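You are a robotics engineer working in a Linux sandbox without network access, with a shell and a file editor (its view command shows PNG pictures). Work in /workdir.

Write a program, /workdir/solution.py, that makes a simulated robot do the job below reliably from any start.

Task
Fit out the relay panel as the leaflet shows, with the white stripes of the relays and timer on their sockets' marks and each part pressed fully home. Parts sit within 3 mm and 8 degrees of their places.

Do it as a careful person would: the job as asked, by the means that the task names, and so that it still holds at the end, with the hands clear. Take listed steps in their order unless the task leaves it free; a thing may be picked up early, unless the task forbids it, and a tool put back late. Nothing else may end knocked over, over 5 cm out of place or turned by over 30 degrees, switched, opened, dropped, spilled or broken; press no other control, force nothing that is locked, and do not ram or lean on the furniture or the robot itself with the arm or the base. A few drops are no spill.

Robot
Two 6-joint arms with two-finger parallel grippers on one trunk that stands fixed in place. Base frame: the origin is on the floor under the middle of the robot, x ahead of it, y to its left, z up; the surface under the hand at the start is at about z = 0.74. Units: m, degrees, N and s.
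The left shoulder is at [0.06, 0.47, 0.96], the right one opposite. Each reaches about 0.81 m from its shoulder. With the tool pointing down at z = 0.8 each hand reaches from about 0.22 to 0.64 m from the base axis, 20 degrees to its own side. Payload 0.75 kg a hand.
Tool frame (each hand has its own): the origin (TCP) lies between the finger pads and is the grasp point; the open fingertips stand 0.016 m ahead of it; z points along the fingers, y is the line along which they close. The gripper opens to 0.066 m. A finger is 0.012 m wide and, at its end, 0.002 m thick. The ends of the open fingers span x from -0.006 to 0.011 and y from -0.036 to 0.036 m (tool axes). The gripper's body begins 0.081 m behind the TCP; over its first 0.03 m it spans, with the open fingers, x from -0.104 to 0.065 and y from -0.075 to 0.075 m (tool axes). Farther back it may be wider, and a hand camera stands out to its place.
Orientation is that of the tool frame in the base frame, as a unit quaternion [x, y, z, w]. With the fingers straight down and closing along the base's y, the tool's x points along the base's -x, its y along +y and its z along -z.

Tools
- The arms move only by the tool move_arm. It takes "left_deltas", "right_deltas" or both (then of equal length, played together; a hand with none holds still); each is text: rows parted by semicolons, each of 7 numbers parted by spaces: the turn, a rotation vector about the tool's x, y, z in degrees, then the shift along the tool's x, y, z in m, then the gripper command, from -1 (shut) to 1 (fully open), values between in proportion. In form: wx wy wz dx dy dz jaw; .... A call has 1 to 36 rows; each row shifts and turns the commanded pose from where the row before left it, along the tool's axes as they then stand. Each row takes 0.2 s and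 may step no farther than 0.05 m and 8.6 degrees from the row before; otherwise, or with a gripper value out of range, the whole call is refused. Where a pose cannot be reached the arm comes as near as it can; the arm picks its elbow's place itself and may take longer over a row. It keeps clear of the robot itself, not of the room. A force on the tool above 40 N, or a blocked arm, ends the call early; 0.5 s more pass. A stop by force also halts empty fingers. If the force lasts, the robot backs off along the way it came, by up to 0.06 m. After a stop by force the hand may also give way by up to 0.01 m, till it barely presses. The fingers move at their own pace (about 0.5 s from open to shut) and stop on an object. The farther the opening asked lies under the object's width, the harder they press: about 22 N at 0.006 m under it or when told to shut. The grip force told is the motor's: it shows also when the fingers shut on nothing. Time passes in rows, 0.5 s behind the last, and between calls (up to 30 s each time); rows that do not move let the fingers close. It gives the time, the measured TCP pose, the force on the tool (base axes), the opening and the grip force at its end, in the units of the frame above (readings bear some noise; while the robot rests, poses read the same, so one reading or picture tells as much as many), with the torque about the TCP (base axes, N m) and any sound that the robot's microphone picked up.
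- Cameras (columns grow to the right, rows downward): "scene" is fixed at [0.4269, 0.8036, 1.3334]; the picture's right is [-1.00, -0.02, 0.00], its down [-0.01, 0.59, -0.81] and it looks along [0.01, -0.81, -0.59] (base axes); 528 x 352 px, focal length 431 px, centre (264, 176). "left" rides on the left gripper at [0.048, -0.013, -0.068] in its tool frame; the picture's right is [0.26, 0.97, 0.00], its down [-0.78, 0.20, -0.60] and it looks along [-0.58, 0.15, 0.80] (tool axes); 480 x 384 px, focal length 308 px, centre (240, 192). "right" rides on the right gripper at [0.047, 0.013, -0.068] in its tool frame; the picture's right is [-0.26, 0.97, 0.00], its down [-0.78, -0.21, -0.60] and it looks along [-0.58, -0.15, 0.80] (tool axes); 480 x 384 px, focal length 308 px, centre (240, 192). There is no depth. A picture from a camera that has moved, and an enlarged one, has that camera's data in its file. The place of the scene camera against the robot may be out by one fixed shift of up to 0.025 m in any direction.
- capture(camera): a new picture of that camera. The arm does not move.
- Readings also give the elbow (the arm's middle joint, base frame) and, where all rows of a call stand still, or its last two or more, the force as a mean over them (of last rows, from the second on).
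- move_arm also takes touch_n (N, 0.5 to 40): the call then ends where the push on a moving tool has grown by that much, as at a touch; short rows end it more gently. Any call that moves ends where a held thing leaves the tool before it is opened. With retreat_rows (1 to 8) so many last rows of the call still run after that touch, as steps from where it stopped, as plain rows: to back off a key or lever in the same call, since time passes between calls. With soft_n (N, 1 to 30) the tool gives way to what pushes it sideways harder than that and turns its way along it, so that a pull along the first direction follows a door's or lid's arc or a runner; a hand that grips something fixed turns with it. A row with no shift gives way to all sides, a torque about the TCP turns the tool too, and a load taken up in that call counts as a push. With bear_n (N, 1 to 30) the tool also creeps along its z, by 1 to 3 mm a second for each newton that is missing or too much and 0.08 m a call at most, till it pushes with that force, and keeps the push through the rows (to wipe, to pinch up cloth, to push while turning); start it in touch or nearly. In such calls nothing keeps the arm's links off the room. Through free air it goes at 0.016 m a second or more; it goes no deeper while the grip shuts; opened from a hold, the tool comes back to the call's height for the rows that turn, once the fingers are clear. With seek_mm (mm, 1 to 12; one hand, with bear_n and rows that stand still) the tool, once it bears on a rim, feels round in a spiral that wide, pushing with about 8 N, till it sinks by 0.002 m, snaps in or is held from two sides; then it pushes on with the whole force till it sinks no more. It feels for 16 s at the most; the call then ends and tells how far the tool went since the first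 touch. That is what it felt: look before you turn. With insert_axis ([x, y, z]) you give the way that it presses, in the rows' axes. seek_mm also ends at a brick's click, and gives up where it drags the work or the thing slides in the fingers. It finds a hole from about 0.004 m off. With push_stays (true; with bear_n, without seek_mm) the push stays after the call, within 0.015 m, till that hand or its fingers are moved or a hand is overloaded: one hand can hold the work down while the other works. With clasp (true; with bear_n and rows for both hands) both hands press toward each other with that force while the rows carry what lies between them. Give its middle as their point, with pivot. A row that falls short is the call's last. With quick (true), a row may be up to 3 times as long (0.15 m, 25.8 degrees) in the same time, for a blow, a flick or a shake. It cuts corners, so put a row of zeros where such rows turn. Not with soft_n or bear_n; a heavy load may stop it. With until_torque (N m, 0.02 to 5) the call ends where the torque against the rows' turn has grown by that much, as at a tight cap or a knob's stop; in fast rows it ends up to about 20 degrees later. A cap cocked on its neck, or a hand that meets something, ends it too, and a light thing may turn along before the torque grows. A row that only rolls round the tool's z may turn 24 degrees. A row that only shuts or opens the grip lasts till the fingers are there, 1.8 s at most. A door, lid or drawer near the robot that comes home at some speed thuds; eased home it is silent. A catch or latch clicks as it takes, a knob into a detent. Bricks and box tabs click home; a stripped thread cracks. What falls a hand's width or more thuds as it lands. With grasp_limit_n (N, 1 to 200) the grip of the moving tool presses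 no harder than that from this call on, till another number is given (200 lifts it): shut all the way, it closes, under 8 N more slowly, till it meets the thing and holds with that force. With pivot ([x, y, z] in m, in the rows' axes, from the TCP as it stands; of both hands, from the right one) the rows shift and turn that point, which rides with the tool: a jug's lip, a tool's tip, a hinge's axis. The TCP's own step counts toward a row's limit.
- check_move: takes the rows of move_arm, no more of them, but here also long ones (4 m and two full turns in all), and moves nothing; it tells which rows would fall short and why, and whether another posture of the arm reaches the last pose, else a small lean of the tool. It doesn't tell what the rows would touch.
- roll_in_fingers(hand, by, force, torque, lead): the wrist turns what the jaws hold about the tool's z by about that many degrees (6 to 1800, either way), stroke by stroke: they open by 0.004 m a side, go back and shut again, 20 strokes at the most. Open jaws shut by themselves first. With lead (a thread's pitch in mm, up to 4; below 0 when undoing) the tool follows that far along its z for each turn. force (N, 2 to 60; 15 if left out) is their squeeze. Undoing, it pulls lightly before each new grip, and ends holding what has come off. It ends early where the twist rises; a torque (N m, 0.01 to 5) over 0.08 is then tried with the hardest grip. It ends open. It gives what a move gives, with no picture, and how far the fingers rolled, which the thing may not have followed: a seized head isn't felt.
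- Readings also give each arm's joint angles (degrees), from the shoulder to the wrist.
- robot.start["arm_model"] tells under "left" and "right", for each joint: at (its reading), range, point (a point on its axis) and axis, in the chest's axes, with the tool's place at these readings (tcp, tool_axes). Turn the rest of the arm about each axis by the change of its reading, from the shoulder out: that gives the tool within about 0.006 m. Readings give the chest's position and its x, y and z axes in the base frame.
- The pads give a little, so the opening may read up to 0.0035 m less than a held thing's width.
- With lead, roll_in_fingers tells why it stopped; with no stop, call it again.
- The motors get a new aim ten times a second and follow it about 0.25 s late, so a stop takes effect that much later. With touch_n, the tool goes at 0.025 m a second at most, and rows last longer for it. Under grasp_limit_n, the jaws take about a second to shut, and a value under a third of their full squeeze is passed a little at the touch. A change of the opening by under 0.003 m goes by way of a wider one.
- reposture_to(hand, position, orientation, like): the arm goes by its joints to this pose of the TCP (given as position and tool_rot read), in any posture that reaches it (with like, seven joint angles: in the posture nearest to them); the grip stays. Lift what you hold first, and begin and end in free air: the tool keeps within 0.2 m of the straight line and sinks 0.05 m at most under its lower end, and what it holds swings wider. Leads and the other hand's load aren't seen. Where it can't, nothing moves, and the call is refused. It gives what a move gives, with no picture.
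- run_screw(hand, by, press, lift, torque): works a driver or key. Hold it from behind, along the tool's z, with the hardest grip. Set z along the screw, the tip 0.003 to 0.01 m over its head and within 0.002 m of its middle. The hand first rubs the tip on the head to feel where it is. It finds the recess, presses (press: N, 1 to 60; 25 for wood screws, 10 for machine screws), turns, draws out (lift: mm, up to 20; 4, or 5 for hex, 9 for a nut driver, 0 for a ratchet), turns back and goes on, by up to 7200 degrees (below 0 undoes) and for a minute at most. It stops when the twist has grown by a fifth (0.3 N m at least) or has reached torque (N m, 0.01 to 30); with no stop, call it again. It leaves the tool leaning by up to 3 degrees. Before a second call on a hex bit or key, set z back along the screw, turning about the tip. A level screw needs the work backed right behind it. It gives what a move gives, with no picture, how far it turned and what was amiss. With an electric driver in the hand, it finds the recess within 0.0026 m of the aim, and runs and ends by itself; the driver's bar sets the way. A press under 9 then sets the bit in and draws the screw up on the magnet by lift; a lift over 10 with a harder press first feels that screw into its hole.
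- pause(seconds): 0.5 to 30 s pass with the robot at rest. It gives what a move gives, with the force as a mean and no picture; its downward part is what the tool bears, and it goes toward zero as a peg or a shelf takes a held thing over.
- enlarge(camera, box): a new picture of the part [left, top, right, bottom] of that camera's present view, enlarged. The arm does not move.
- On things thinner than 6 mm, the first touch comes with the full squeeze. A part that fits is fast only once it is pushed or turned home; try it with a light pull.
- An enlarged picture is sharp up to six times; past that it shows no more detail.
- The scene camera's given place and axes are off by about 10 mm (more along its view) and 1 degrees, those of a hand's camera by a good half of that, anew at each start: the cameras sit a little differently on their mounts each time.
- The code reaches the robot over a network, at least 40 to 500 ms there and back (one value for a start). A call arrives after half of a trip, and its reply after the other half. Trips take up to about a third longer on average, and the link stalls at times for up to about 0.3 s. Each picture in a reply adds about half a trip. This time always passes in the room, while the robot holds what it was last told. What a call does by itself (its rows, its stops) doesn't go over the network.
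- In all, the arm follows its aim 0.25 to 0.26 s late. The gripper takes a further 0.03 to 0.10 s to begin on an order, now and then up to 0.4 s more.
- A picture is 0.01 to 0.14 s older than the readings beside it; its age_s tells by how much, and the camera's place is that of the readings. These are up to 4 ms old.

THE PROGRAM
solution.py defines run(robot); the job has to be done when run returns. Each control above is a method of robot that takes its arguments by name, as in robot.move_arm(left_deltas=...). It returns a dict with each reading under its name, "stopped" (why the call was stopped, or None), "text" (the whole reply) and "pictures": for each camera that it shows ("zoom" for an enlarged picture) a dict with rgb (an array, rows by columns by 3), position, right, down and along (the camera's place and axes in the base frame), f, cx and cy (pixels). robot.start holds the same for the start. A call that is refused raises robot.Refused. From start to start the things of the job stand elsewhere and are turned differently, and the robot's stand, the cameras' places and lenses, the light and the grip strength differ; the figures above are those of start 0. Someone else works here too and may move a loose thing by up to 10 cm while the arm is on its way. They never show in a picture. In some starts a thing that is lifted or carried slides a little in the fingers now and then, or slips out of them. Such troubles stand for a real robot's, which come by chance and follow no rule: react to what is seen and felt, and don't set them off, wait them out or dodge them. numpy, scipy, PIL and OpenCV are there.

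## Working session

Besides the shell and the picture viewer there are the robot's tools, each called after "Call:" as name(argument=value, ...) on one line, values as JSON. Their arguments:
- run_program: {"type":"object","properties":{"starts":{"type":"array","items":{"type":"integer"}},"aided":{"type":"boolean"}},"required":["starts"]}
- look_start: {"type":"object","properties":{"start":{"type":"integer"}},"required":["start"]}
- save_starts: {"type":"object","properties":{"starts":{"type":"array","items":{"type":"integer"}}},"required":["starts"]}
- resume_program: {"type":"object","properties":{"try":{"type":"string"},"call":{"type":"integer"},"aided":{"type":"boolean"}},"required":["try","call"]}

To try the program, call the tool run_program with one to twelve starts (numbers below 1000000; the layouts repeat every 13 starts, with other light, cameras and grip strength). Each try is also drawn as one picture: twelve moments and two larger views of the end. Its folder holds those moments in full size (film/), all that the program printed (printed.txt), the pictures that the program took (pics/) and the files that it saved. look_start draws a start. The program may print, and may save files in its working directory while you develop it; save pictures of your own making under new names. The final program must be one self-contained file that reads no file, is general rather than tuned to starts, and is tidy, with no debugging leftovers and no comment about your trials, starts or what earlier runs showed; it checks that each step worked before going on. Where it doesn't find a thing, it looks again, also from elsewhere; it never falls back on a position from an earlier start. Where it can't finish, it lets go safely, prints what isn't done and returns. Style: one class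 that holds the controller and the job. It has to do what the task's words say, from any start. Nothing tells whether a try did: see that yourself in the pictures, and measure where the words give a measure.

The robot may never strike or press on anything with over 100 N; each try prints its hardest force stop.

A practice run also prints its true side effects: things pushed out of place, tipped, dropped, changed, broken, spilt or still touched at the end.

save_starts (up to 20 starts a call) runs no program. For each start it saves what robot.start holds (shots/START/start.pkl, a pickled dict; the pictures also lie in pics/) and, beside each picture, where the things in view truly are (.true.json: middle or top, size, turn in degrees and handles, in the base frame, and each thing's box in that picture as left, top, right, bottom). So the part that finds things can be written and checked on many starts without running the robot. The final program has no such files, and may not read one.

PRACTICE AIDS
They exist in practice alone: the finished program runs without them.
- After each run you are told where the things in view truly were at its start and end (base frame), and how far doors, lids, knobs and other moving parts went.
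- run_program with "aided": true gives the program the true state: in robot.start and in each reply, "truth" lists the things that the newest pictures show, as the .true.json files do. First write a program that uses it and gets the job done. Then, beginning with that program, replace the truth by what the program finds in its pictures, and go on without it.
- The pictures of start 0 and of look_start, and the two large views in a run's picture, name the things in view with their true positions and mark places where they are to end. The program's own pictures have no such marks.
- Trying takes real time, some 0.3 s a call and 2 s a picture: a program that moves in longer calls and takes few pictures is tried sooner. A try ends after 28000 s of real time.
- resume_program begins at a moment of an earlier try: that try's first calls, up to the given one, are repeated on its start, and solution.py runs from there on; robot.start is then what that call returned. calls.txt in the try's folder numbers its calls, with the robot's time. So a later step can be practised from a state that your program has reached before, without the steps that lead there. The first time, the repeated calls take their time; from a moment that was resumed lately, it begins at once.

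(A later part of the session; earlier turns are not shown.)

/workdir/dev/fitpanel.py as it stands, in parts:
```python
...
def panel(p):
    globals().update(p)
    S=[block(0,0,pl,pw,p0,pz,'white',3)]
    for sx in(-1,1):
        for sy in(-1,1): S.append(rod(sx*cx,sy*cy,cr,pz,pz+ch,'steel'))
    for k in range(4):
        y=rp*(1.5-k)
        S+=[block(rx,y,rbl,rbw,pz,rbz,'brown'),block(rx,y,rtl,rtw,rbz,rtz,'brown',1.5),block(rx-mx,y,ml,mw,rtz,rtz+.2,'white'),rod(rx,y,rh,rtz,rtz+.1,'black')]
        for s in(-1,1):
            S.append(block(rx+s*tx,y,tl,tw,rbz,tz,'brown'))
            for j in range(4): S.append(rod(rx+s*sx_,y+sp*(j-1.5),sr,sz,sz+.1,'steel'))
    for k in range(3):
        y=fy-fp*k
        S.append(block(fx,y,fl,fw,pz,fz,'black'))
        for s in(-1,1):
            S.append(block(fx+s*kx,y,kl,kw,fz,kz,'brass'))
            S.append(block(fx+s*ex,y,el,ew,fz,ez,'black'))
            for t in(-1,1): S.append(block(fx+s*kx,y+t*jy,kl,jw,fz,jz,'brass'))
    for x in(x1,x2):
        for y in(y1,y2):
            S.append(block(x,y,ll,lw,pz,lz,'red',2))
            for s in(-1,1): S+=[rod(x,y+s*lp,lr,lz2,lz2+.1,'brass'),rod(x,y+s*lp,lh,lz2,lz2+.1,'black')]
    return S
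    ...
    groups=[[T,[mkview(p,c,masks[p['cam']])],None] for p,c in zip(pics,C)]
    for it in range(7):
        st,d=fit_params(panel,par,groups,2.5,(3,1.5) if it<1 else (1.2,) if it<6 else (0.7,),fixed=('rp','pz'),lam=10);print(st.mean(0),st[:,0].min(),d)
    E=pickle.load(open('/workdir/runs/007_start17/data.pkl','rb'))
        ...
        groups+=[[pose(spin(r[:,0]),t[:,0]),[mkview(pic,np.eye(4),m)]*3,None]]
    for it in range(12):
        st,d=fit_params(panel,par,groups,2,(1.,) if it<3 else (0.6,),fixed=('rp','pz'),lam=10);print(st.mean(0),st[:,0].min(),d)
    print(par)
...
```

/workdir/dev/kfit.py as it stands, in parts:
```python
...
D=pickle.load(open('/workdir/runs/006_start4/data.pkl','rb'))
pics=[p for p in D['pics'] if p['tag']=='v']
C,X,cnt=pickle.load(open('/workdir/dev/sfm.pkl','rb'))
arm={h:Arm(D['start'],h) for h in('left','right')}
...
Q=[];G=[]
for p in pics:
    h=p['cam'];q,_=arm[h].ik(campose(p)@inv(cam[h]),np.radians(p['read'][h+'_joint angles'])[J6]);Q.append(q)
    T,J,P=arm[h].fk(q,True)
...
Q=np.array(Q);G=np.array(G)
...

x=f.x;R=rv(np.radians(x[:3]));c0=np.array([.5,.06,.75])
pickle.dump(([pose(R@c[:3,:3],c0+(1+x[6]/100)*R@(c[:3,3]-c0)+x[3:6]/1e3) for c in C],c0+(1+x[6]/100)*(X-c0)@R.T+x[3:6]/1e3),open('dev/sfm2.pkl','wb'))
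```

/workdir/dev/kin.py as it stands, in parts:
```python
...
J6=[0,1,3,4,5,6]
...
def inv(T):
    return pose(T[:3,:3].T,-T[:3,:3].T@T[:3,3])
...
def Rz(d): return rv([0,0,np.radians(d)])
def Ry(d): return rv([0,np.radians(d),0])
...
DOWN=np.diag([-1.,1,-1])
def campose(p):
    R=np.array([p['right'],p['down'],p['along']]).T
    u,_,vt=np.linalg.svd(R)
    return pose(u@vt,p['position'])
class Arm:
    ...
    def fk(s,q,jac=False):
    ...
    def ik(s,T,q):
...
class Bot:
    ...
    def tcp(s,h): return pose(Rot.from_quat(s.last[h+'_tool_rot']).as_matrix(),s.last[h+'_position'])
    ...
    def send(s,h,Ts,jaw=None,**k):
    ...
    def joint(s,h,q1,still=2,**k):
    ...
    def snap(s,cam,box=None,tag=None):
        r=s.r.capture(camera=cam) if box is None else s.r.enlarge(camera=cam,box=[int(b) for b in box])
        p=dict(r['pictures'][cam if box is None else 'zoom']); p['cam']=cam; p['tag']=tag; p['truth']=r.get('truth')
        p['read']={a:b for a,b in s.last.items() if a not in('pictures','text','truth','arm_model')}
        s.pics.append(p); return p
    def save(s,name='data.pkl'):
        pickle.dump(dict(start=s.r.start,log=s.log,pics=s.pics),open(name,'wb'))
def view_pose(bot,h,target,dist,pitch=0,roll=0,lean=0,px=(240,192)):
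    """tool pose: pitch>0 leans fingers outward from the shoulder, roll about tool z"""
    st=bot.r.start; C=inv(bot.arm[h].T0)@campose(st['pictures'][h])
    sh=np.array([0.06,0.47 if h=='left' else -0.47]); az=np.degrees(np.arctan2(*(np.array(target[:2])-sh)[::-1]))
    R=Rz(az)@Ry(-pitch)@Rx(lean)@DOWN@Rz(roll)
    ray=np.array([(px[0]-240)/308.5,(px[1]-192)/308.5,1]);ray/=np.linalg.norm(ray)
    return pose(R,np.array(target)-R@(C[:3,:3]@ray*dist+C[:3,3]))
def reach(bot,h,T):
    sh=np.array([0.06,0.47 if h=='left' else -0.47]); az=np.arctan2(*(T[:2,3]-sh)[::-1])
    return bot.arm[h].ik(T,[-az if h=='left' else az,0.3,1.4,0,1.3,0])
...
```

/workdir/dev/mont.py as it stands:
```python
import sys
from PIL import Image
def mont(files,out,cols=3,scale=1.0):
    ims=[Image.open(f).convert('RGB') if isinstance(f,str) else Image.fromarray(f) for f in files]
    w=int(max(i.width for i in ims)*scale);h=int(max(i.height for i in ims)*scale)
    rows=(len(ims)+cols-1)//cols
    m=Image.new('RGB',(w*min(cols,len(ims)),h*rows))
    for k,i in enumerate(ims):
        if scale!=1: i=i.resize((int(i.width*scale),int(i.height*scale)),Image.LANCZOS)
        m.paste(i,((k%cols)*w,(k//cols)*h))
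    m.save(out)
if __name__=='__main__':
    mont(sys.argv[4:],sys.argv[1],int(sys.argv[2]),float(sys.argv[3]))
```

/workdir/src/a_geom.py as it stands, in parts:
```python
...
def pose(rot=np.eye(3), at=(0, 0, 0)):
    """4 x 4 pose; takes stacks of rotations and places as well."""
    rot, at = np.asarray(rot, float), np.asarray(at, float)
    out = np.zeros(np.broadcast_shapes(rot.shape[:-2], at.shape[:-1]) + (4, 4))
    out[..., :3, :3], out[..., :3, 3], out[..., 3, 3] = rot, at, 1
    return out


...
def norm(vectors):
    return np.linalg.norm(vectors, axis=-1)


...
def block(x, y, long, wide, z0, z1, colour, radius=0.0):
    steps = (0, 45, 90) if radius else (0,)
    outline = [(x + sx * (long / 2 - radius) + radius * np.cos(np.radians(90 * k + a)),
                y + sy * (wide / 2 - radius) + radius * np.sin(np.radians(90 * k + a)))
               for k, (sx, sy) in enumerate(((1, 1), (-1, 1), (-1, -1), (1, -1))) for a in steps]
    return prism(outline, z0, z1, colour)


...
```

View /workdir/view/a.png

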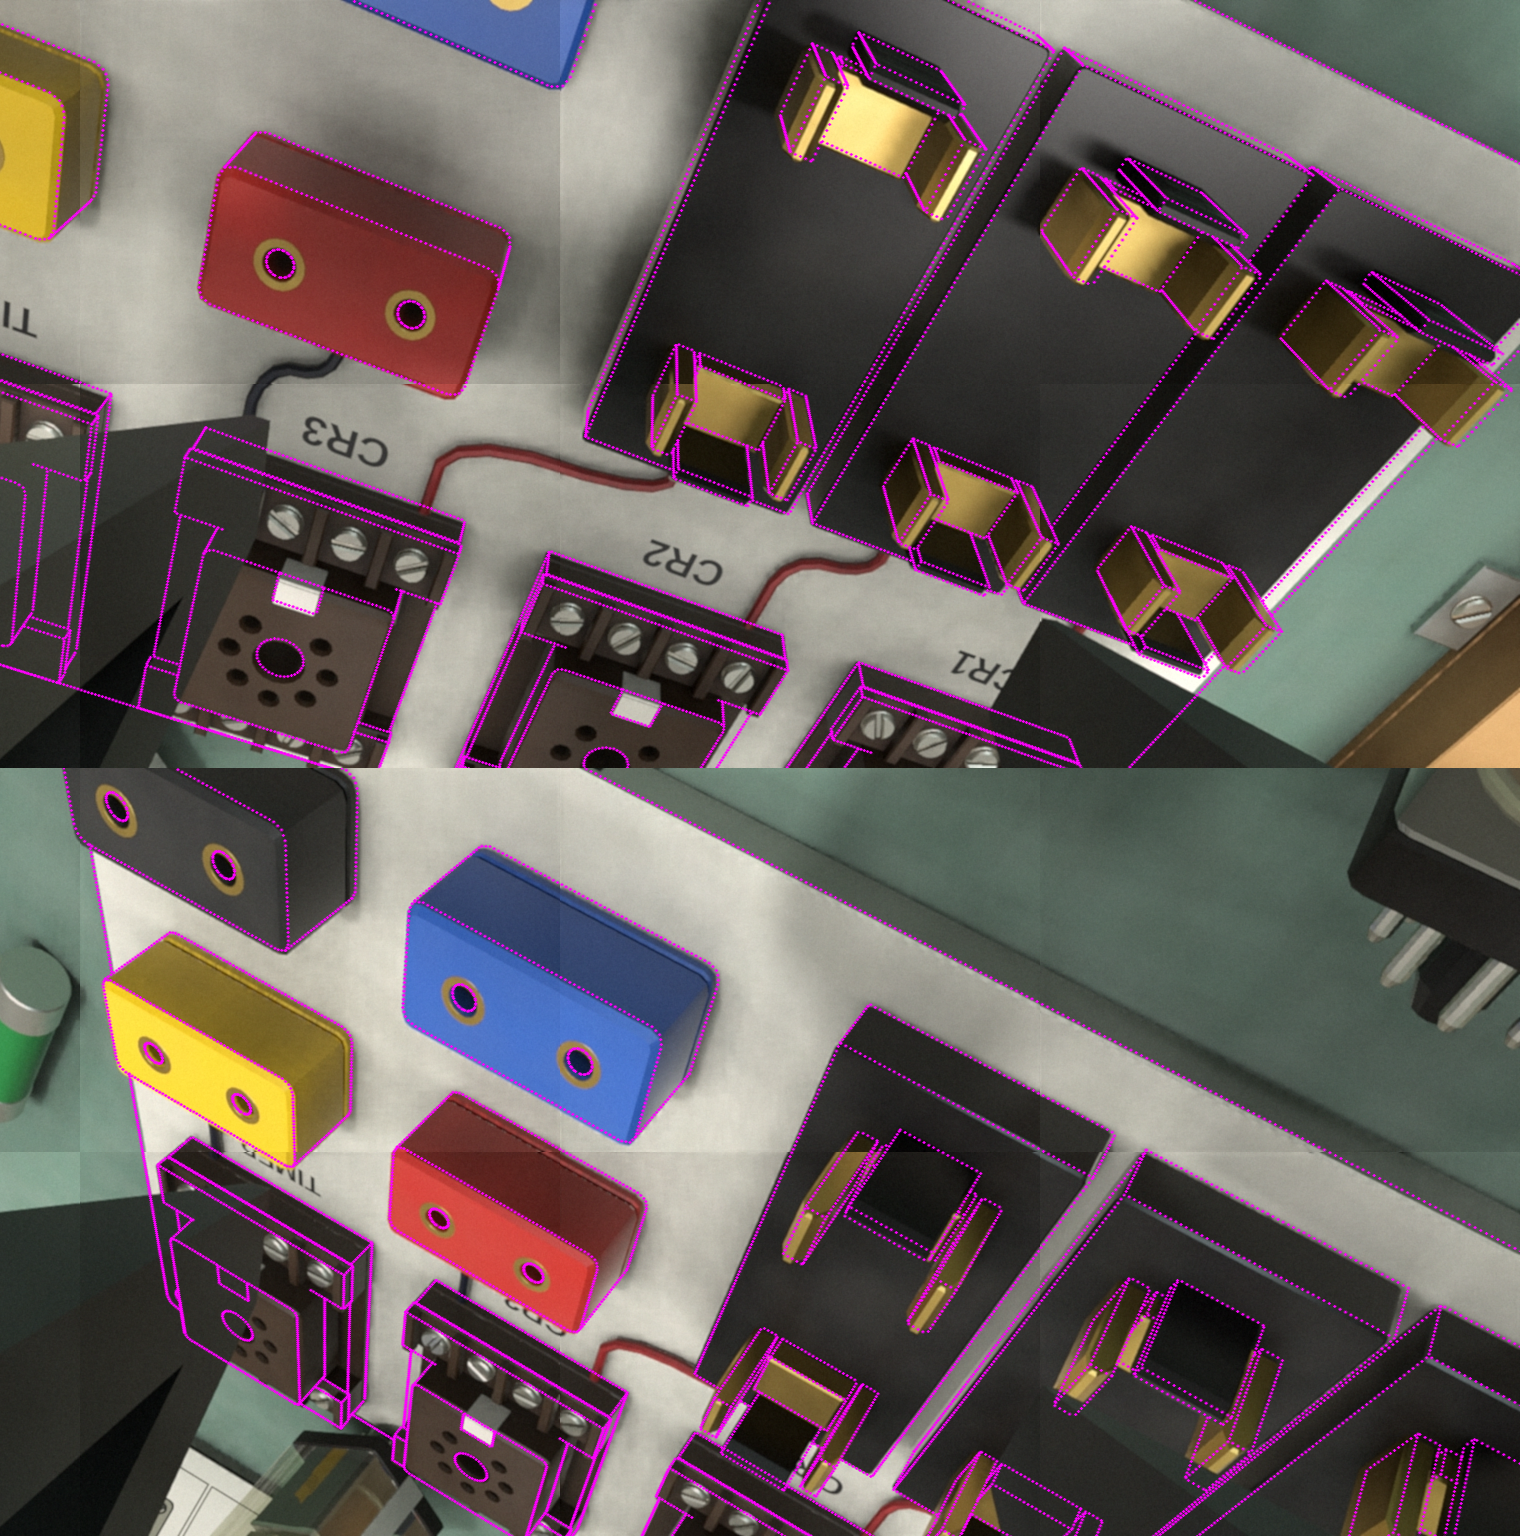

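```bash
cd /workdir; python3 - <<'E'
import re
s=open('dev/fitpanel.py').read()
s=s.replace("S.append(block(rx+s*tx,y,tl,tw,rbz,tz,'brown'))","S+=[block(rx+s*tx,y+t*ty,tl,1.6,rbz,tz,'brown') for t in(-1,1)]")
s=re.sub(r"par=dict\(.*?lh=2.3\)","par=dict(p0=0,pl=176,pw=262,pz=6,cx=81,cy=124,cr=3.3,ch=.8,rp=62,rx=50,rbl=57,rbw=46,rbz=14,rtl=34.8,rtw=34,rtz=23,mx=14.6,ml=6,mw=7.6,rh=4.2,tx=23,tl=11,ty=22.4,tz=17.5,sx_=22.9,sp=11.1,sr=2.9,sz=15.6,fy=102,fp=40,fx=-42,fl=72,fw=36,fz=16,kx=21,kl=9,kw=14,kz=20.4,ex=27.8,el=2.5,ew=12,ez=33,jy=9.3,jw=2.9,jz=33,x1=-18,x2=-62,y1=-36,y2=-96,ll=20,lw=40,lz=23,lz2=23.8,lp=9.5,lr=3.3,lh=2)",s,flags=re.S)
s=s.replace("fixed=('rp','pz')","fixed=('rp','pz','lr','p0')").replace("(3,1.5) if it<1 else (1.2,) if it<6 else (0.7,)","(3,1.5,.8) if it<1 else (.7,)").replace(".738",".737").replace("range(7):","range(2):").replace("(1.,) if it<3 else (0.6,)","(1.,) if it<1 else (0.5,)").replace("range(12)","range(8)")
open('dev/fitpanel.py','w').write(s)
E
python3 dev/fitpanel.py | tail -2
cat > dev/kfit2.py <<'E'
s=open('/workdir/dev/kfit.py').read()
s=s.replace("C,X,cnt=pickle.load(open('/workdir/dev/sfm.pkl','rb'))","C=np.array([pose(p=[.53,.06,.74])@inv(m) for m in pickle.load(open('/workdir/dev/panel.pkl','rb'))[1][:48]])")
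s=s[:s.index('x=f.x;R=rv')]
exec(s)
print(np.abs(r1).max(0))
for i in range(0,24,2): print(r1[i],np.degrees(Q[i]).round())
# lag
for h in arm:
  L=[l for l in D['log'] if l['h']==h];prev=None
  for l in L[:16]:
    qm=np.radians(l['r'][h+'_joint angles'])[J6];qc,_=arm[h].ik(l['cmd'],qm)
    T,J,_=arm[h].fk(qm,True)
    if prev is not None: print(np.sign(qc-prev).astype(int),np.degrees(qm-qc),J.T@np.r_[l['r'][h+'_wrist_force'],l['r'][h+'_ft_torque']])
    prev=qc
  print()
E
python3 dev/kfit2.py; python3 -c "
from PIL import Image
Image.open('view/a.png').crop((300,400,1300,1100)).save('view/a.png')"
```

```text
[0.68 0.44] 0.5725562617556774 0.4
{'p0': 0, 'pl': 176.65, 'pw': 262.45, 'pz': 6, 'cx': 81.11, 'cy': 124.2, 'cr': 3.39, 'ch': 0.38, 'rp': 62, 'rx': 50.13, 'rbl': 57.95, 'rbw': 46.28, 'rbz': 13.83, 'rtl': 34.62, 'rtw': 32.9, 'rtz': 22.91, 'mx': 14.67, 'ml': 5.89, 'mw': 7.67, 'rh': 4.11, 'tx': 23.12, 'tl': 11.73, 'ty': 22.39, 'tz': 17.32, 'sx_': 23.22, 'sp': 11.13, 'sr': 2.89, 'sz': 15.92, 'fy': 102.25, 'fp': 40.0, 'fx': -42.18, 'fl': 71.43, 'fw': 35.68, 'fz': 15.81, 'kx': 21.04, 'kl': 8.9, 'kw': 13.93, 'kz': 20.5, 'ex': 27.9, 'el': 1.87, 'ew': 11.78, 'ez': 32.58, 'jy': 9.28, 'jw': 3.1, 'jz': 33.09, 'x1': -18.11, 'x2': -62.1, 'y1': -35.9, 'y2': -96.04, 'll': 19.74, 'lw': 39.79, 'lz': 22.98, 'lz2': 23.9, 'lp': 9.53, 'lr': 3.3, 'lh': 1.94}
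0 rms [0.39 0.48 0.33 0.35 0.55 0.23] 
sim [-0.4   0.22 -0.14 -1.04  0.65 -2.66 -0.04]
[[ 0.75  0.47  0.14 -2.52 -0.37 -2.68]
 [-0.58 -2.3   1.66 -0.04 -3.54  6.62]
 [ 0.    0.    0.    0.    0.    0.  ]
 [ 0.    0.    0.    0.    0.    0.  ]
 [-0.32  0.17  0.15  1.71 -1.1  -0.08]
 [ 0.52  0.65 -1.34  1.58 -1.16 -2.43]
 [ 0.    0.    0.    0.    0.    0.  ]
 [ 0.    0.    0.    0.    0.    0.  ]]
1 rms [0.4  0.43 0.32 0.37 0.48 0.25] 
sim [-0.45  0.21 -0.16 -0.9  -0.41 -2.34 -0.  ]
[[ 0.81  0.64  0.28 -2.51 -0.35 -2.65]
 [-0.59 -2.3   1.66 -0.09 -3.33  6.4 ]
 [ 0.   -0.01 -0.09 -0.43  0.03  0.  ]
 [ 0.    0.    0.    0.    0.    0.  ]
 [-0.37  0.18 -0.18  1.69 -1.04 -0.14]
 [ 0.5   0.62 -1.34  1.47 -0.99 -2.86]
 [ 0.   -0.01  0.13  0.26 -0.37  0.  ]
 [ 0.    0.    0.    0.    0.    0.  ]]
2 rms [0.38 0.41 0.32 0.38 0.48 0.25] 
sim [-0.46  0.21 -0.16 -0.86 -0.53 -2.44  0.05]
[[ 0.81  0.34  0.12 -2.51 -0.37 -2.64]
 [-0.6  -2.3   1.67 -0.09 -3.3   6.26]
 [ 0.   -0.01 -0.09 -0.72 -0.18  0.  ]
 [ 0.    0.34  0.12  0.05  0.07  0.  ]
 [-0.38  0.08 -0.09  1.7  -1.02 -0.16]
 [ 0.5   0.62 -1.33  1.45 -1.01 -3.01]
 [ 0.   -0.01  0.13 -0.08 -0.08  0.  ]
 [ 0.    0.08 -0.09  0.08 -0.1   0.  ]]
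[0.79 1.11 0.65 0.97 1.02 0.57]
[0.38 0.27 0.27 0.54 0.84 0.23] [ 44.  29.  60.  -1.  65. 152.]
[ 0.01  0.14  0.2   0.13  0.48 -0.23] [51. 23. 96. -9. 29. 96.]
[ 0.21 -0.36  0.65 -0.01  0.92 -0.12] [ 57.  36.  67. -13.  44. 137.]
[ 0.56 -0.64 -0.52  0.39  0.15 -0.04] [  22.    6.  122.   29.   23. -117.]
[ 0.44 -0.28  0.38  0.22  0.62 -0.1 ] [ 53.  30.  76. -11.  37. 145.]
[-0.23  0.12  0.03  0.18  0.34 -0.14] [51. 33. 80. -6. 43. 96.]
[ 0.29 -0.33 -0.04 -0.3   0.41 -0.26] [ 31.  24.  85.   3.  59. -81.]
[ 0.2   0.7  -0.3  -0.6   0.08 -0.12] [ 38.  36.  63.  -0.  85. -39.]
[ 0.04  0.29  0.06 -0.35  0.35 -0.24] [55. 29. 79. -2. 66. 47.]
[ 0.06  0.57 -0.31 -0.63  0.35 -0.32] [ 40.  38.  64.   0.  75. -30.]
[ 0.2  -0.53 -0.11 -0.21  0.37 -0.29] [  34.   27.   82.    4.   52. -100.]
[-0.53 -0.87 -0.06 -0.22  0.59 -0.57] [  36.   26.   95.    5.   30. -126.]
[-1 -1 -1  1  1 -1] [-0.9 -0.1  0.3  0.8 -0.3 -0.9] [ 0.24 -0.13 -1.21  0.18 -0.68  0.02]
[ 1  1 -1 -1 -1  1] [ 0.24 -0.18  0.19 -0.29  0.3  -0.01] [ 0.38  0.2   1.64  0.08  1.39 -0.06]
[ 1 -1  1 -1 -1 -1] [ 0.16  0.95 -0.18 -1.54  0.45  1.83] [-0.05  0.49 -1.1  -0.07 -0.47  0.07]
[-1  1 -1  1  1 -1] [ 0.07 -0.49  0.73 -0.86 -0.38  0.54] [-0.33 -0.08  1.47 -0.08  0.84 -0.06]
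[-1  1 -1  1  1  1] [-0.03 -0.36  0.37 -0.41  0.39 -0.06] [ 0.25 -0.39  0.9  -0.02  0.74 -0.02]
[ 1  1 -1 -1  1  1] [ 0.16 -0.3   0.69 -0.39 -0.02  0.4 ] [-0.51  0.76  2.02  0.05  1.23  0.03]
[ 1 -1  1  1 -1 -1] [ 0.18  0.94  0.03 -1.02 -0.1   0.92] [ 0.08  0.29 -1.79 -0.   -1.08 -0.01]
[-1 -1  1  1 -1 -1] [ 0.21  0.69 -0.16  0.29 -0.04 -0.28] [-0.16  0.52 -1.3   0.04 -0.64 -0.02]
[ 1  1 -1 -1  1  1] [ 0.27 -0.62  0.86 -0.35 -0.34 -0.05] [ 0.32  0.31  1.8  -0.04  1.17 -0.  ]
[-1  1 -1 -1 -1  1] [ 0.14 -0.39  0.73 -0.45  0.14  0.38] [-0.13 -0.21  1.48  0.09  1.13  0.04]
[-1 -1  1  1  1 -1] [-0.04  1.03 -0.36 -0.4  -0.3   0.29] [-0.57  0.53 -1.48  0.   -1.24 -0.06]
[ 1  1 -1 -1 -1  1] [ 0.12 -0.31  0.37 -0.   -0.02 -0.21] [-0.2  -0.    1.65  0.06  1.08  0.03]
[-1  1 -1  1  1 -1] [-0.1  -0.06  0.07  0.25  0.04  0.17] [-0.04  1.15  2.28 -0.11  1.95  0.  ]
[ 1 -1  1  1 -1  1] [-0.01  1.07 -0.28  0.1   0.17 -0.21] [-0.15 -0.17 -2.   -0.05 -1.3   0.  ]
[-1 -1 -1 -1 -1 -1] [0.14 1.07 0.57 0.14 0.3  0.19] [0.18 1.58 1.01 0.1  0.23 0.04]

[-1 -1 -1  1  1 -1] [-1.  -0.2  0.5  1.3 -0.2 -0.8] [-0.04 -0.23 -0.57 -0.01 -0.1  -0.  ]
[ 1  1 -1  1 -1  1] [ 0.12 -0.66  1.04  0.22 -0.22  0.05] [ 0.33  0.27  1.89  0.11  1.74 -0.02]
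[ 1 -1  1 -1 -1  1] [-0.04 -0.07 -0.31  0.41  0.36 -0.22] [-0.33 -0.91 -0.26 -0.24  0.25 -0.02]
[-1 -1 -1  1  1 -1] [ 0.03  1.33  0.12  0.16 -0.08  0.03] [-0.17  1.14  0.28 -0.1  -0.47  0.02]
[ 1 -1  1 -1 -1 -1] [-0.18  1.06 -0.36  0.52  0.39 -0.28] [ 0.51  0.04 -1.73  0.01 -1.13  0.02]
[ 1  1 -1  1  1  1] [-0.13  1.09 -3.12  0.1   1.72 -0.38] [-0.06 -0.62 -0.43 -0.04 -0.22  0.02]
[-1  1  1 -1 -1  1] [ 0.11  0.48 -1.64  0.18  0.98 -0.29] [-0.36 -0.94 -0.87 -0.13 -0.55 -0.01]
[-1 -1  1  1 -1 -1] [-0.08  1.25 -0.06  0.62  0.2  -0.09] [-0.16 -0.32 -2.13  0.12 -1.49  0.02]
[ 1  1 -1  1  1  1] [-0.16 -0.26  0.26  0.22  0.05 -0.31] [-0.16  0.37  1.64 -0.22  1.2  -0.01]
[ 1 -1  1 -1 -1  1] [-0.1   1.   -0.64  1.01  0.96 -0.79] [-0.24  0.24 -1.76  0.03 -0.95  0.02]
[ 1  1 -1 -1  1 -1] [-0.12 -0.49  0.64  0.53  0.13 -0.14] [ 0.15  0.84  2.2  -0.05  1.64 -0.  ]
[ 1 -1  1 -1 -1  1] [-0.09  0.84 -0.18  0.37  0.44 -0.39] [ 0.38  0.15 -1.52  0.09 -0.77  0.04]
[ 1  1 -1 -1  1 -1] [-0.05 -0.42  0.37  0.53 -0.09 -0.23] [-0.47  0.7   1.83  0.14  1.16  0.01]
[ 1 -1  1 -1 -1  1] [-0.13  1.21 -0.44  0.56  0.7  -0.94] [ 0.11  0.6  -0.89 -0.09 -0.58 -0.03]
[-1  1 -1  1  1  1] [-0.02 -0.21  0.23 -0.17  0.32  0.31] [ 0.89  0.34  1.78  0.05  1.44 -0.  ]
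```

View /workdir/view/a.png

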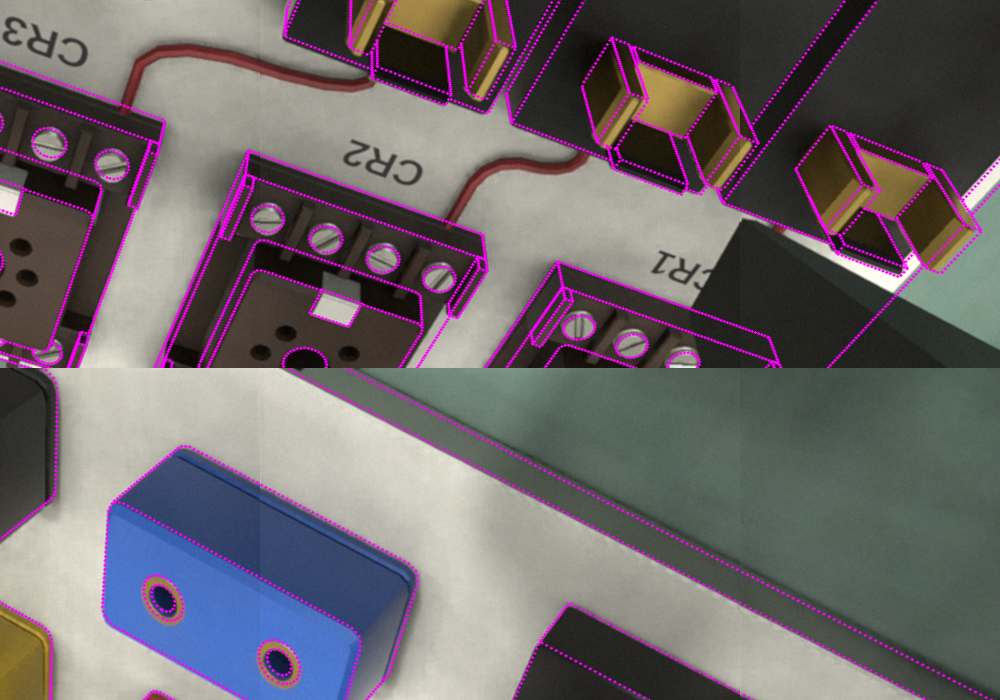

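```bash
cd /workdir
cat > solution.py <<'E'
import sys; sys.path.insert(0,'/workdir/dev')
from kin import *
from PIL import Image
np.set_printoptions(precision=2,suppress=True,linewidth=170)
def run(robot):
    b=Bot(robot)
    def rep(h,q):
        T=b.arm[h].fk(q); t=b.last['time']
        b.last=robot.reposture_to(hand=h,position=T[:3,3].tolist(),orientation=Rot.from_matrix(T[:3,:3]).as_quat().tolist(),like=np.insert(np.degrees(q),2,0).tolist())
        b.cmd[h]=T; print('rep',b.last['time']-t,np.degrees(b.q(h)-q))
    rep('right',np.radians([20,-30,110,0,90,0]))
    h='left'
    q0=np.radians([35,25,80,0,60,20.]); rep(h,q0)
    for j in range(6):
        out=[]
        for d in (2,1.6,1.2,0.8,0.4,0,-2,-1.6,-1.2,-.8,-.4,0):
            q=q0.copy();q[j]+=np.radians(d);b.joint(h,q,still=3);out.append(np.degrees(b.q(h)-q)[j])
        print(j,np.array(out),np.degrees(b.q(h)-q))
    for h in('left','right'):
        s=1 if h=='left' else -1
        q,ok=reach(b,h,pose(Rz(40 if s>0 else -0)@Ry(0 if s>0 else -40)@DOWN,[0.35,0.75,0.86] if s>0 else [0.55,-0.4,0.95])); rep(h,q)
        for jaw in(1,0.5,0,-0.4,-0.65,-1):
            b.send(h,[b.cmd[h]]*4,jaw=jaw); b.snap(h,tag='fing'); b.snap(h,[120,60,360,252],tag='fingz')
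        b.send(h,[b.cmd[h]]*4,jaw=1)
    rep('right',np.radians([20,-30,110,0,90,0]))
    h='left';S=campose(robot.start['pictures']['scene']);sp=robot.start['pictures']['scene']
    c=np.array([0.40,0.33,1.0]);v=c-S[:3,3];v/=np.linalg.norm(v)
    z=np.cross(v,[0,0,-1.]);z/=np.linalg.norm(z);z*=np.sign(z[0]);z=0.8*z+0.6*np.cross(z,v)*np.sign(-np.cross(z,v)[2])
    for k,(ro,jaw) in enumerate([(0,1),(90,1),(90,-1),(-90,1),(180,1),(45,1),(-45,1)]):
        R=np.array([np.cross(v,z),v,z]).T@Rz(ro);T=pose(R,c+0.08*z);q,ok=reach(b,h,T);q[5]=(q[5]+np.pi)%(2*np.pi)-np.pi;print(ok,np.degrees(q))
        try: rep(h,q)
        except robot.Refused as e: print(e);continue
        b.send(h,[b.cmd[h]]*4,jaw=jaw)
        y=S[:3,:3].T@v;u=y[:2]/y[2]*sp['f']+[264,176]
        Image.fromarray(b.snap('scene',[u[0]-150,u[1]-100,u[0]+150,u[1]+100],tag='grip')['rgb']).save(f'grip{k}.png')
    b.save()
E
```

```text
(no output)
```

Call:
run_program(starts=[6])

```text
start 6: the program ran to its end; ended at 171 s after 136 calls; force stops 0; side effects: none; picture: runs/008_start6/film.png
truly, at the start (base frame, m): blue topped relay middle [0.321, 0.126, 0.772], turned 102.0 degrees; orange relay middle [0.661, 0.422, 0.772], turned -33.0 degrees; blue topped relay middle [0.588, 0.105, 0.772], turned 58.0 degrees; grey timer middle [0.628, 0.178, 0.756], turned 75.0 degrees; green fuse middle [0.346, -0.219, 0.747], turned 62.0 degrees; green fuse middle [0.328, 0.019, 0.747], turned 2.0 degrees; red fuse middle [0.451, 0.102, 0.755], turned 87.0 degrees; clear fuse cover middle [0.288, -0.037, 0.758], turned 79.0 degrees; clear fuse cover middle [0.526, -0.168, 0.758], turned 23.0 degrees; clear fuse cover middle [0.61, -0.056, 0.758], turned -160.0 degrees; red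 link plug middle [0.757, 0.284, 0.759], turned -22.0 degrees; yellow link plug middle [0.38, 0.146, 0.759], turned 158.0 degrees; blue link plug middle [0.336, 0.241, 0.759], turned -22.0 degrees; black link plug middle [0.386, 0.246, 0.759], turned 60.0 degrees; new blue coil middle [0.435, -0.31, 0.753], turned -82.0 degrees
truly, at the end (base frame, m): blue topped relay middle [0.321, 0.126, 0.772], turned 102.0 degrees; orange relay middle [0.661, 0.422, 0.772], turned -33.0 degrees; blue topped relay middle [0.588, 0.105, 0.772], turned 58.0 degrees; grey timer middle [0.628, 0.178, 0.756], turned 75.0 degrees; green fuse middle [0.346, -0.219, 0.747], turned 62.0 degrees; green fuse middle [0.328, 0.019, 0.747], turned 2.0 degrees; red fuse middle [0.451, 0.102, 0.755], turned 87.0 degrees; clear fuse cover middle [0.288, -0.037, 0.758], turned 79.0 degrees; clear fuse cover middle [0.526, -0.168, 0.758], turned 23.0 degrees; clear fuse cover middle [0.61, -0.056, 0.758], turned -160.0 degrees; red link plug middle [0.757, 0.284, 0.759], turned -22.0 degrees; yellow link plug middle [0.38, 0.146, 0.759], turned 158.0 degrees; blue link plug middle [0.336, 0.241, 0.759], turned -22.0 degrees; black link plug middle [0.386, 0.246, 0.759], turned 60.0 degrees; grey arc cover middle [0.45, -0.47, 0.83], turned -90.0 degrees; blue work shirt middle [0.462, 0.68, 0.78], its own corners (two of the hem, then the upper outer ends) [[0.372, 0.664, 0.742], [0.477, 0.692, 0.742], [0.387, 0.543, 0.752], [0.398, 0.732, 0.741]], the middle of its top edge [0.577, 0.641, 0.744], 13% lying open
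rep 1.8 [0.2 0.7 0.  0.  0.3 0.3]
rep 1.2 [-0.1  0.2  1.1  0.   0.4  0.4]
0 [ 0.1  0.3  0.2  0.1  0.2  0.3  0.1 -0.2 -0.1  0.  -0.2  0. ] [ 0.   0.6  0.6 -0.2 -0.1  0.2]
1 [0.2 0.6 1.  1.4 1.8 1.9 1.9 1.4 1.  0.6 0.2 0.3] [0.  0.3 0.6 0.  0.1 0.1]
2 [0.5 0.9 1.  1.2 1.2 1.3 1.4 1.  0.6 0.4 0.5 0.3] [ 0.   0.5  0.3 -0.3 -0.2  0.1]
3 [-0.2  0.2  0.2 -0.1  0.   0.  -0.1 -0.3 -0.4 -0.1 -0.5 -0.2] [ 0.1  0.6  0.6 -0.2 -0.1  0. ]
4 [-0.5 -0.1  0.3  0.2  0.3  0.   0.6  0.   0.1 -0.3 -0.4 -0.4] [ 0.1  0.7  0.6  0.  -0.4  0. ]
5 [-0.2  0.2  0.2  0.3  0.4  0.5  0.8  0.4  0.   0.2  0.1 -0.2] [ 0.1  0.7  0.6  0.2  0.  -0.2]
rep 2.4000000000000057 [-0.01  1.56  0.12  0.01 -0.03 -0.07]
rep 2.200000000000003 [ 0.06  0.19  0.29  0.55  0.42 -0.39]
rep 2.1000000000000227 [-0.1  0.6  0.5 -0.1 -0.3  0.1]
True [ 38.26   7.29 121.98 -72.79  61.69 -97.99]
rep 2.3999999999999773 [-0.16  1.31 -0.08  0.59 -0.29 -0.01]
True [ 38.25   7.28 121.96 -72.72  61.66 171.95]
rep 4.599999999999994 [-0.05  1.22  0.24  0.32 -0.06 -0.15]
True [ 38.25   7.28 121.96 -72.72  61.66 171.95]
rep 1.200000000000017 [-0.05  1.12  0.24  0.32 -0.06 -0.15]
True [ 38.28   7.32 121.95 -72.74  61.75  -8.01]
rep 3.4000000000000057 [-0.08  0.98  0.25  0.44 -0.15 -0.29]
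True [ 38.26   7.31 121.93 -72.67  61.72  81.93]
rep 2.299999999999983 [-0.06  0.99  0.27  0.27 -0.22 -0.53]
False [  38.26    7.28  121.97  -72.76   61.66 -143.02]
rep 3.9000000000000057 [-0.06  0.92  0.33  0.16 -0.16  0.62]
True [ 38.27   7.3  121.97 -72.78  61.73 -52.99]
rep 2.200000000000017 [-0.07  0.9   0.33  0.18 -0.23 -0.41]
```

```bash
cd /workdir; d=runs/008_start6; python3 dev/mont.py view/a.png 3 1.1 $d/grip[012345].png; python3 - <<'E'
import pickle,sys
sys.path.insert(0,'dev')
from mont import mont
D=pickle.load(open('runs/008_start6/data.pkl','rb'))
mont([p['rgb'] for p in D['pics'] if p['tag']=='fing']+[p['rgb'] for p in D['pics'] if p['tag']=='fingz'][:6],'view/b.png',6,0.6)
E
```

```text
(no output)
```

View /workdir/view/a.png

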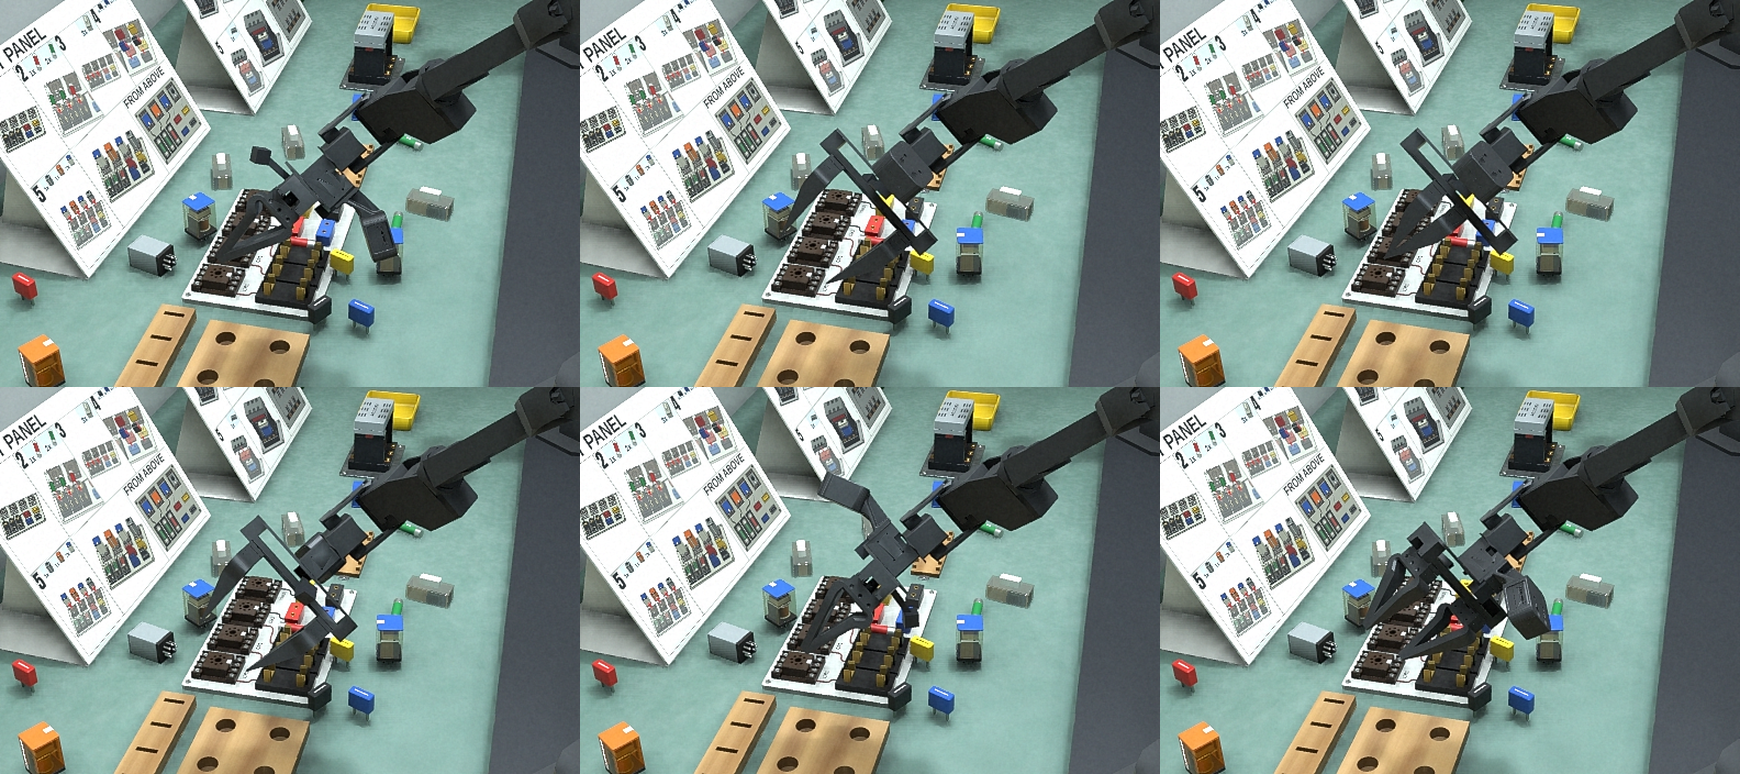

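View /workdir/view/b.png

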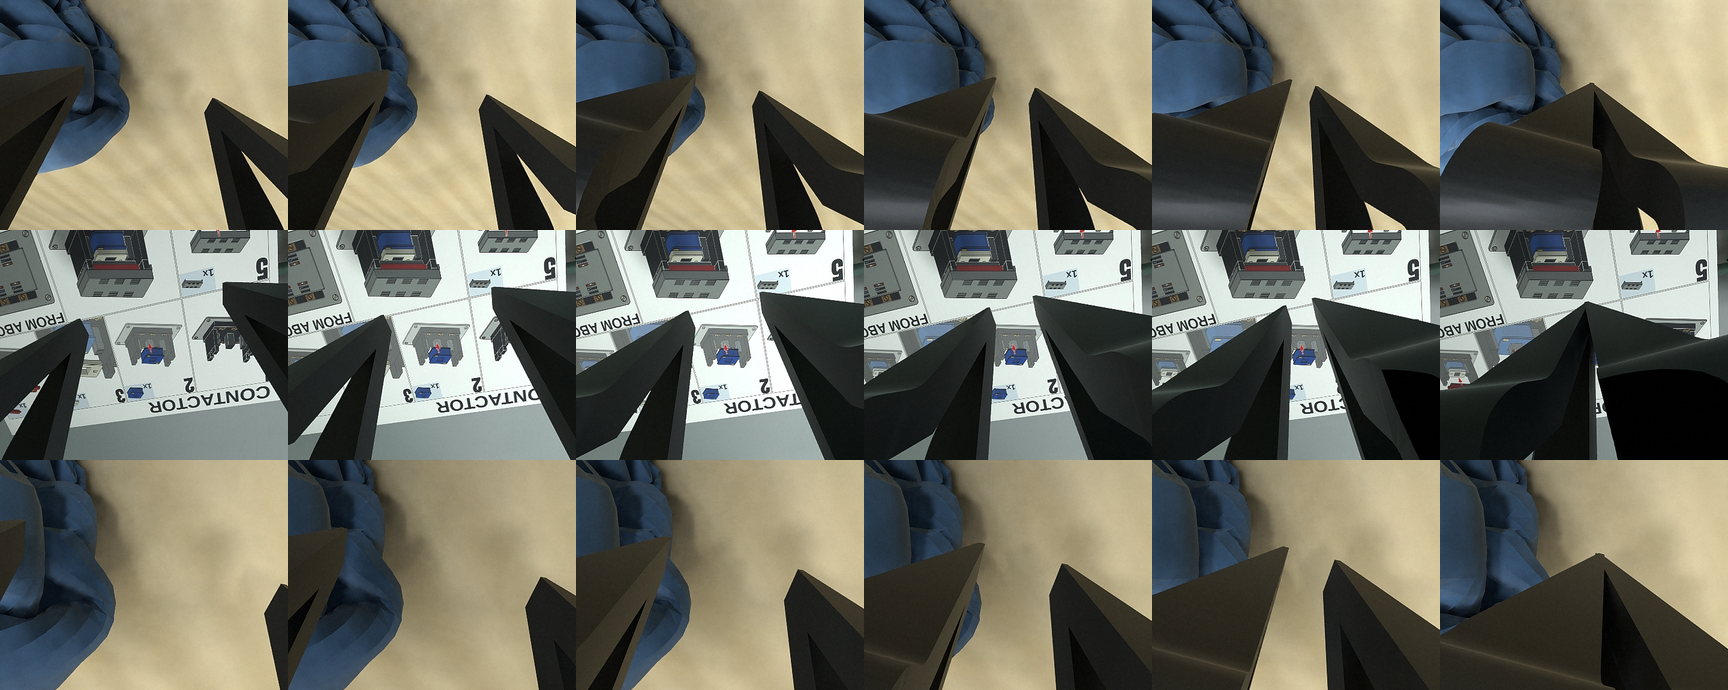

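```bash
cd /workdir; cat > solution.py <<'E'
import sys; sys.path.insert(0,'/workdir/dev')
from kin import *
from PIL import Image
np.set_printoptions(precision=2,suppress=True,linewidth=170)
def run(robot):
    b=Bot(robot)
    def rep(h,q):
        T=b.arm[h].fk(q); t=b.last['time']
        b.last=robot.reposture_to(hand=h,position=T[:3,3].tolist(),orientation=Rot.from_matrix(T[:3,:3]).as_quat().tolist(),like=np.insert(np.degrees(q),2,0).tolist())
        b.cmd[h]=T
    c=np.array([0.36,0.15,0.95])
    T=view_pose(b,'right',c+[0,0,0.06],0.33,50,0,px=(240,215));rep('right',reach(b,'right',T)[0])
    h='left';q,ok=reach(b,h,pose(DOWN,c))
    for ro in range(-170,171,17):
        q[5]=np.radians(ro);b.joint(h,q,still=4);b.snap('right',[110,100,370,308],tag='carve')
    q,ok=reach(b,h,pose(Rz(40)@DOWN,[0.28,0.82,0.86])); rep(h,q)
    for jaw in(1,0.5,0,-0.4,-0.65,-1):
        b.send(h,[b.cmd[h]]*4,jaw=jaw); b.snap(h,tag='fing'); b.snap(h,[120,60,360,252],tag='fingz')
    rng=np.random.default_rng(0)
    band=np.radians([.2,.7,.45,.2,.3,.3]);a=b.arm[h]
    q0=np.radians([35,35,60,0,60,20.]);rep(h,q0);qc=q0.copy();play=np.zeros(6);qm=a.ik(b.tcp(h),b.q(h))[0]
    for k in range(8):
        W=pose(p=rng.uniform(-.004,.004,3))@a.fk(q0);qw=a.ik(W,q0)[0];out=[]
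        for it in range(6):
            e=qw-qm; want=np.where(np.abs(e)>np.radians(.03),np.sign(e)*band*.8,play)
            want=np.where(want*np.sign(e)<play*np.sign(e),play,want)
            d=e+want-play;qc=qc+d;b.joint(h,qc,still=2);qn=a.ik(b.tcp(h),b.q(h))[0]
            if k<2: print('   ',np.degrees(e),np.degrees(d),np.degrees(qn-qm))
            play=np.clip(play+d-(qn-qm),-band,band);qm=qn
            out.append(np.linalg.norm(b.tcp(h)[:3,3]-W[:3,3])*1e3)
        print(np.array(out))
    for j in(0,1,4):
        out=[]
        for i in range(20):
            qc[j]+=np.radians(.05 if i else 2);b.joint(h,qc,still=1);out.append(np.degrees(a.ik(b.tcp(h),b.q(h))[0]-qc)[j])
        print(j,np.array(out))
    b.save()
E
```

```text
(no output)
```

Call:
run_program(starts=[4])

```text
start 4: the program ran to its end; ended at 195 s after 171 calls; force stops 0; side effects: none; picture: runs/009_start4/film.png
truly, at the start (base frame, m): blue topped relay middle [0.387, 0.117, 0.756], turned -85.0 degrees; orange relay middle [0.32, 0.307, 0.772], turned 23.0 degrees; blue topped relay middle [0.633, -0.003, 0.772], turned -141.0 degrees; grey timer middle [0.348, 0.241, 0.774], turned -122.0 degrees; green fuse middle [0.569, -0.213, 0.747], turned 149.0 degrees; green fuse middle [0.556, -0.106, 0.747], turned 62.0 degrees; red fuse middle [0.309, -0.12, 0.747], turned -169.0 degrees; clear fuse cover middle [0.307, -0.199, 0.758], turned -36.0 degrees; clear fuse cover middle [0.412, -0.296, 0.758], turned -145.0 degrees; clear fuse cover middle [0.338, 0.004, 0.758], turned -18.0 degrees; red link plug middle [0.417, 0.376, 0.759], turned 128.0 degrees; yellow link plug middle [0.714, 0.347, 0.759], turned -159.0 degrees; blue link plug middle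 [0.659, 0.174, 0.759], turned -141.0 degrees; black link plug middle [0.66, 0.308, 0.746], turned -35.0 degrees
truly, at the end (base frame, m): blue topped relay middle [0.387, 0.117, 0.756], turned -85.0 degrees; orange relay middle [0.32, 0.307, 0.772], turned 23.0 degrees; blue topped relay middle [0.633, -0.003, 0.772], turned -141.0 degrees; grey timer middle [0.348, 0.241, 0.774], turned -122.0 degrees; green fuse middle [0.569, -0.213, 0.747], turned 149.0 degrees; green fuse middle [0.556, -0.106, 0.747], turned 62.0 degrees; red fuse middle [0.309, -0.12, 0.747], turned -169.0 degrees; clear fuse cover middle [0.307, -0.199, 0.758], turned -36.0 degrees; clear fuse cover middle [0.412, -0.296, 0.758], turned -145.0 degrees; clear fuse cover middle [0.338, 0.004, 0.758], turned -18.0 degrees; red link plug middle [0.417, 0.376, 0.759], turned 128.0 degrees; yellow link plug middle [0.714, 0.347, 0.759], turned -159.0 degrees; blue link plug middle [0.659, 0.174, 0.759], turned -141.0 degrees; black link plug middle [0.66, 0.308, 0.746], turned -35.0 degrees; leaflet middle [0.794, -0.013, 0.873], turned -89.0 degrees
    [ 0.01 -0.06 -0.82 -0.24 -0.66  0.39] [ 0.01 -0.62 -1.18 -0.4  -0.9   0.63] [-0.01 -0.02 -1.03 -0.68 -0.93  0.74]
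    [ 0.02 -0.05  0.21  0.45  0.27 -0.35] [ 0.02 -0.05  0.72  0.45  0.48 -0.48] [-0.01 -0.   -0.03  0.21  0.2   0.05]
    [ 0.03 -0.04  0.24  0.24  0.07 -0.4 ] [ 0.14 -0.04  0.24  0.24  0.07 -0.4 ] [-0.   -0.05  0.72  0.15 -0.03 -0.39]
    [ 0.04  0.01 -0.48  0.08  0.11 -0.01] [ 0.04  0.01 -0.81  0.08  0.11 -0.01] [ 0.    0.04 -0.4   0.4   0.19 -0.37]
    [ 0.04 -0.03 -0.08 -0.32 -0.08  0.36] [ 0.04 -0.03 -0.08 -0.36 -0.54  0.54] [ 0.    0.01 -0.2   0.05 -0.23 -0.03]
    [ 0.03 -0.04  0.13 -0.38  0.15  0.39] [ 0.03 -0.04  0.8  -0.38  0.48  0.39] [ 0.07  0.    0.41 -0.52  0.43  0.61]
[2.61 1.97 3.34 1.25 1.37 3.38]
    [-0.12 -1.81  1.45  0.18 -0.25 -0.31] [-0.44 -1.81  1.74  0.4  -0.44 -0.63] [-0.14 -1.28  1.95  0.15 -0.97 -0.07]
    [ 0.02 -0.53 -0.5   0.03  0.72 -0.25] [ 0.02 -0.53 -0.72  0.03  0.72 -0.25] [-0.05 -0.39 -0.66  0.02  1.06 -0.06]
    [ 0.07 -0.14  0.16  0.01 -0.33 -0.19] [ 0.3  -0.14  0.72  0.01 -0.54 -0.19] [ 0.11 -0.05  0.08  0.03 -0.3  -0.26]
    [-0.04 -0.09  0.08 -0.02 -0.03  0.07] [-0.32 -0.09  0.08 -0.02 -0.03  0.54] [-0.17 -0.22  0.46  0.17 -0.45  0.13]
    [ 0.13  0.13 -0.38 -0.19  0.42 -0.05] [ 0.32  1.26 -0.8  -0.33  0.51 -0.48] [ 0.14 -0.07 -0.13 -0.27  0.46 -0.12]
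    [-0.01  0.2  -0.25  0.08 -0.05  0.07] [-0.01  0.2  -0.25  0.32 -0.48  0.48] [ 0.01  0.03 -0.22  0.1  -0.38 -0.04]
[7.85 1.22 0.69 0.94 1.14 2.39]
[1.91 1.01 0.92 0.86 1.05 0.6 ]
[1.96 2.83 1.29 0.54 2.25 0.94]
[1.5  0.65 0.78 1.04 2.98 0.98]
[3.38 2.11 0.69 0.65 2.56 2.31]
[2.64 1.63 1.86 0.96 2.52 3.01]
[4.51 1.45 1.87 1.38 1.65 1.47]
0 [ 0.02 -0.03 -0.08 -0.13 -0.16 -0.23 -0.1  -0.15 -0.17 -0.15 -0.16 -0.18 -0.17 -0.16 -0.21 -0.2  -0.24 -0.21 -0.2  -0.24]
1 [ 0.16  0.1   0.12  0.13  0.09 -0.    0.38  0.38  0.33  0.33  0.51  0.47  0.44  0.42  0.4   0.27  0.34  0.3   0.57  0.54]
4 [-0.14  0.05  0.13  0.05 -0.02  0.56  0.54  0.51  0.44  0.37  0.31  0.2   0.05 -0.06  0.2   0.13  0.04 -0.01 -0.06 -0.04]
```

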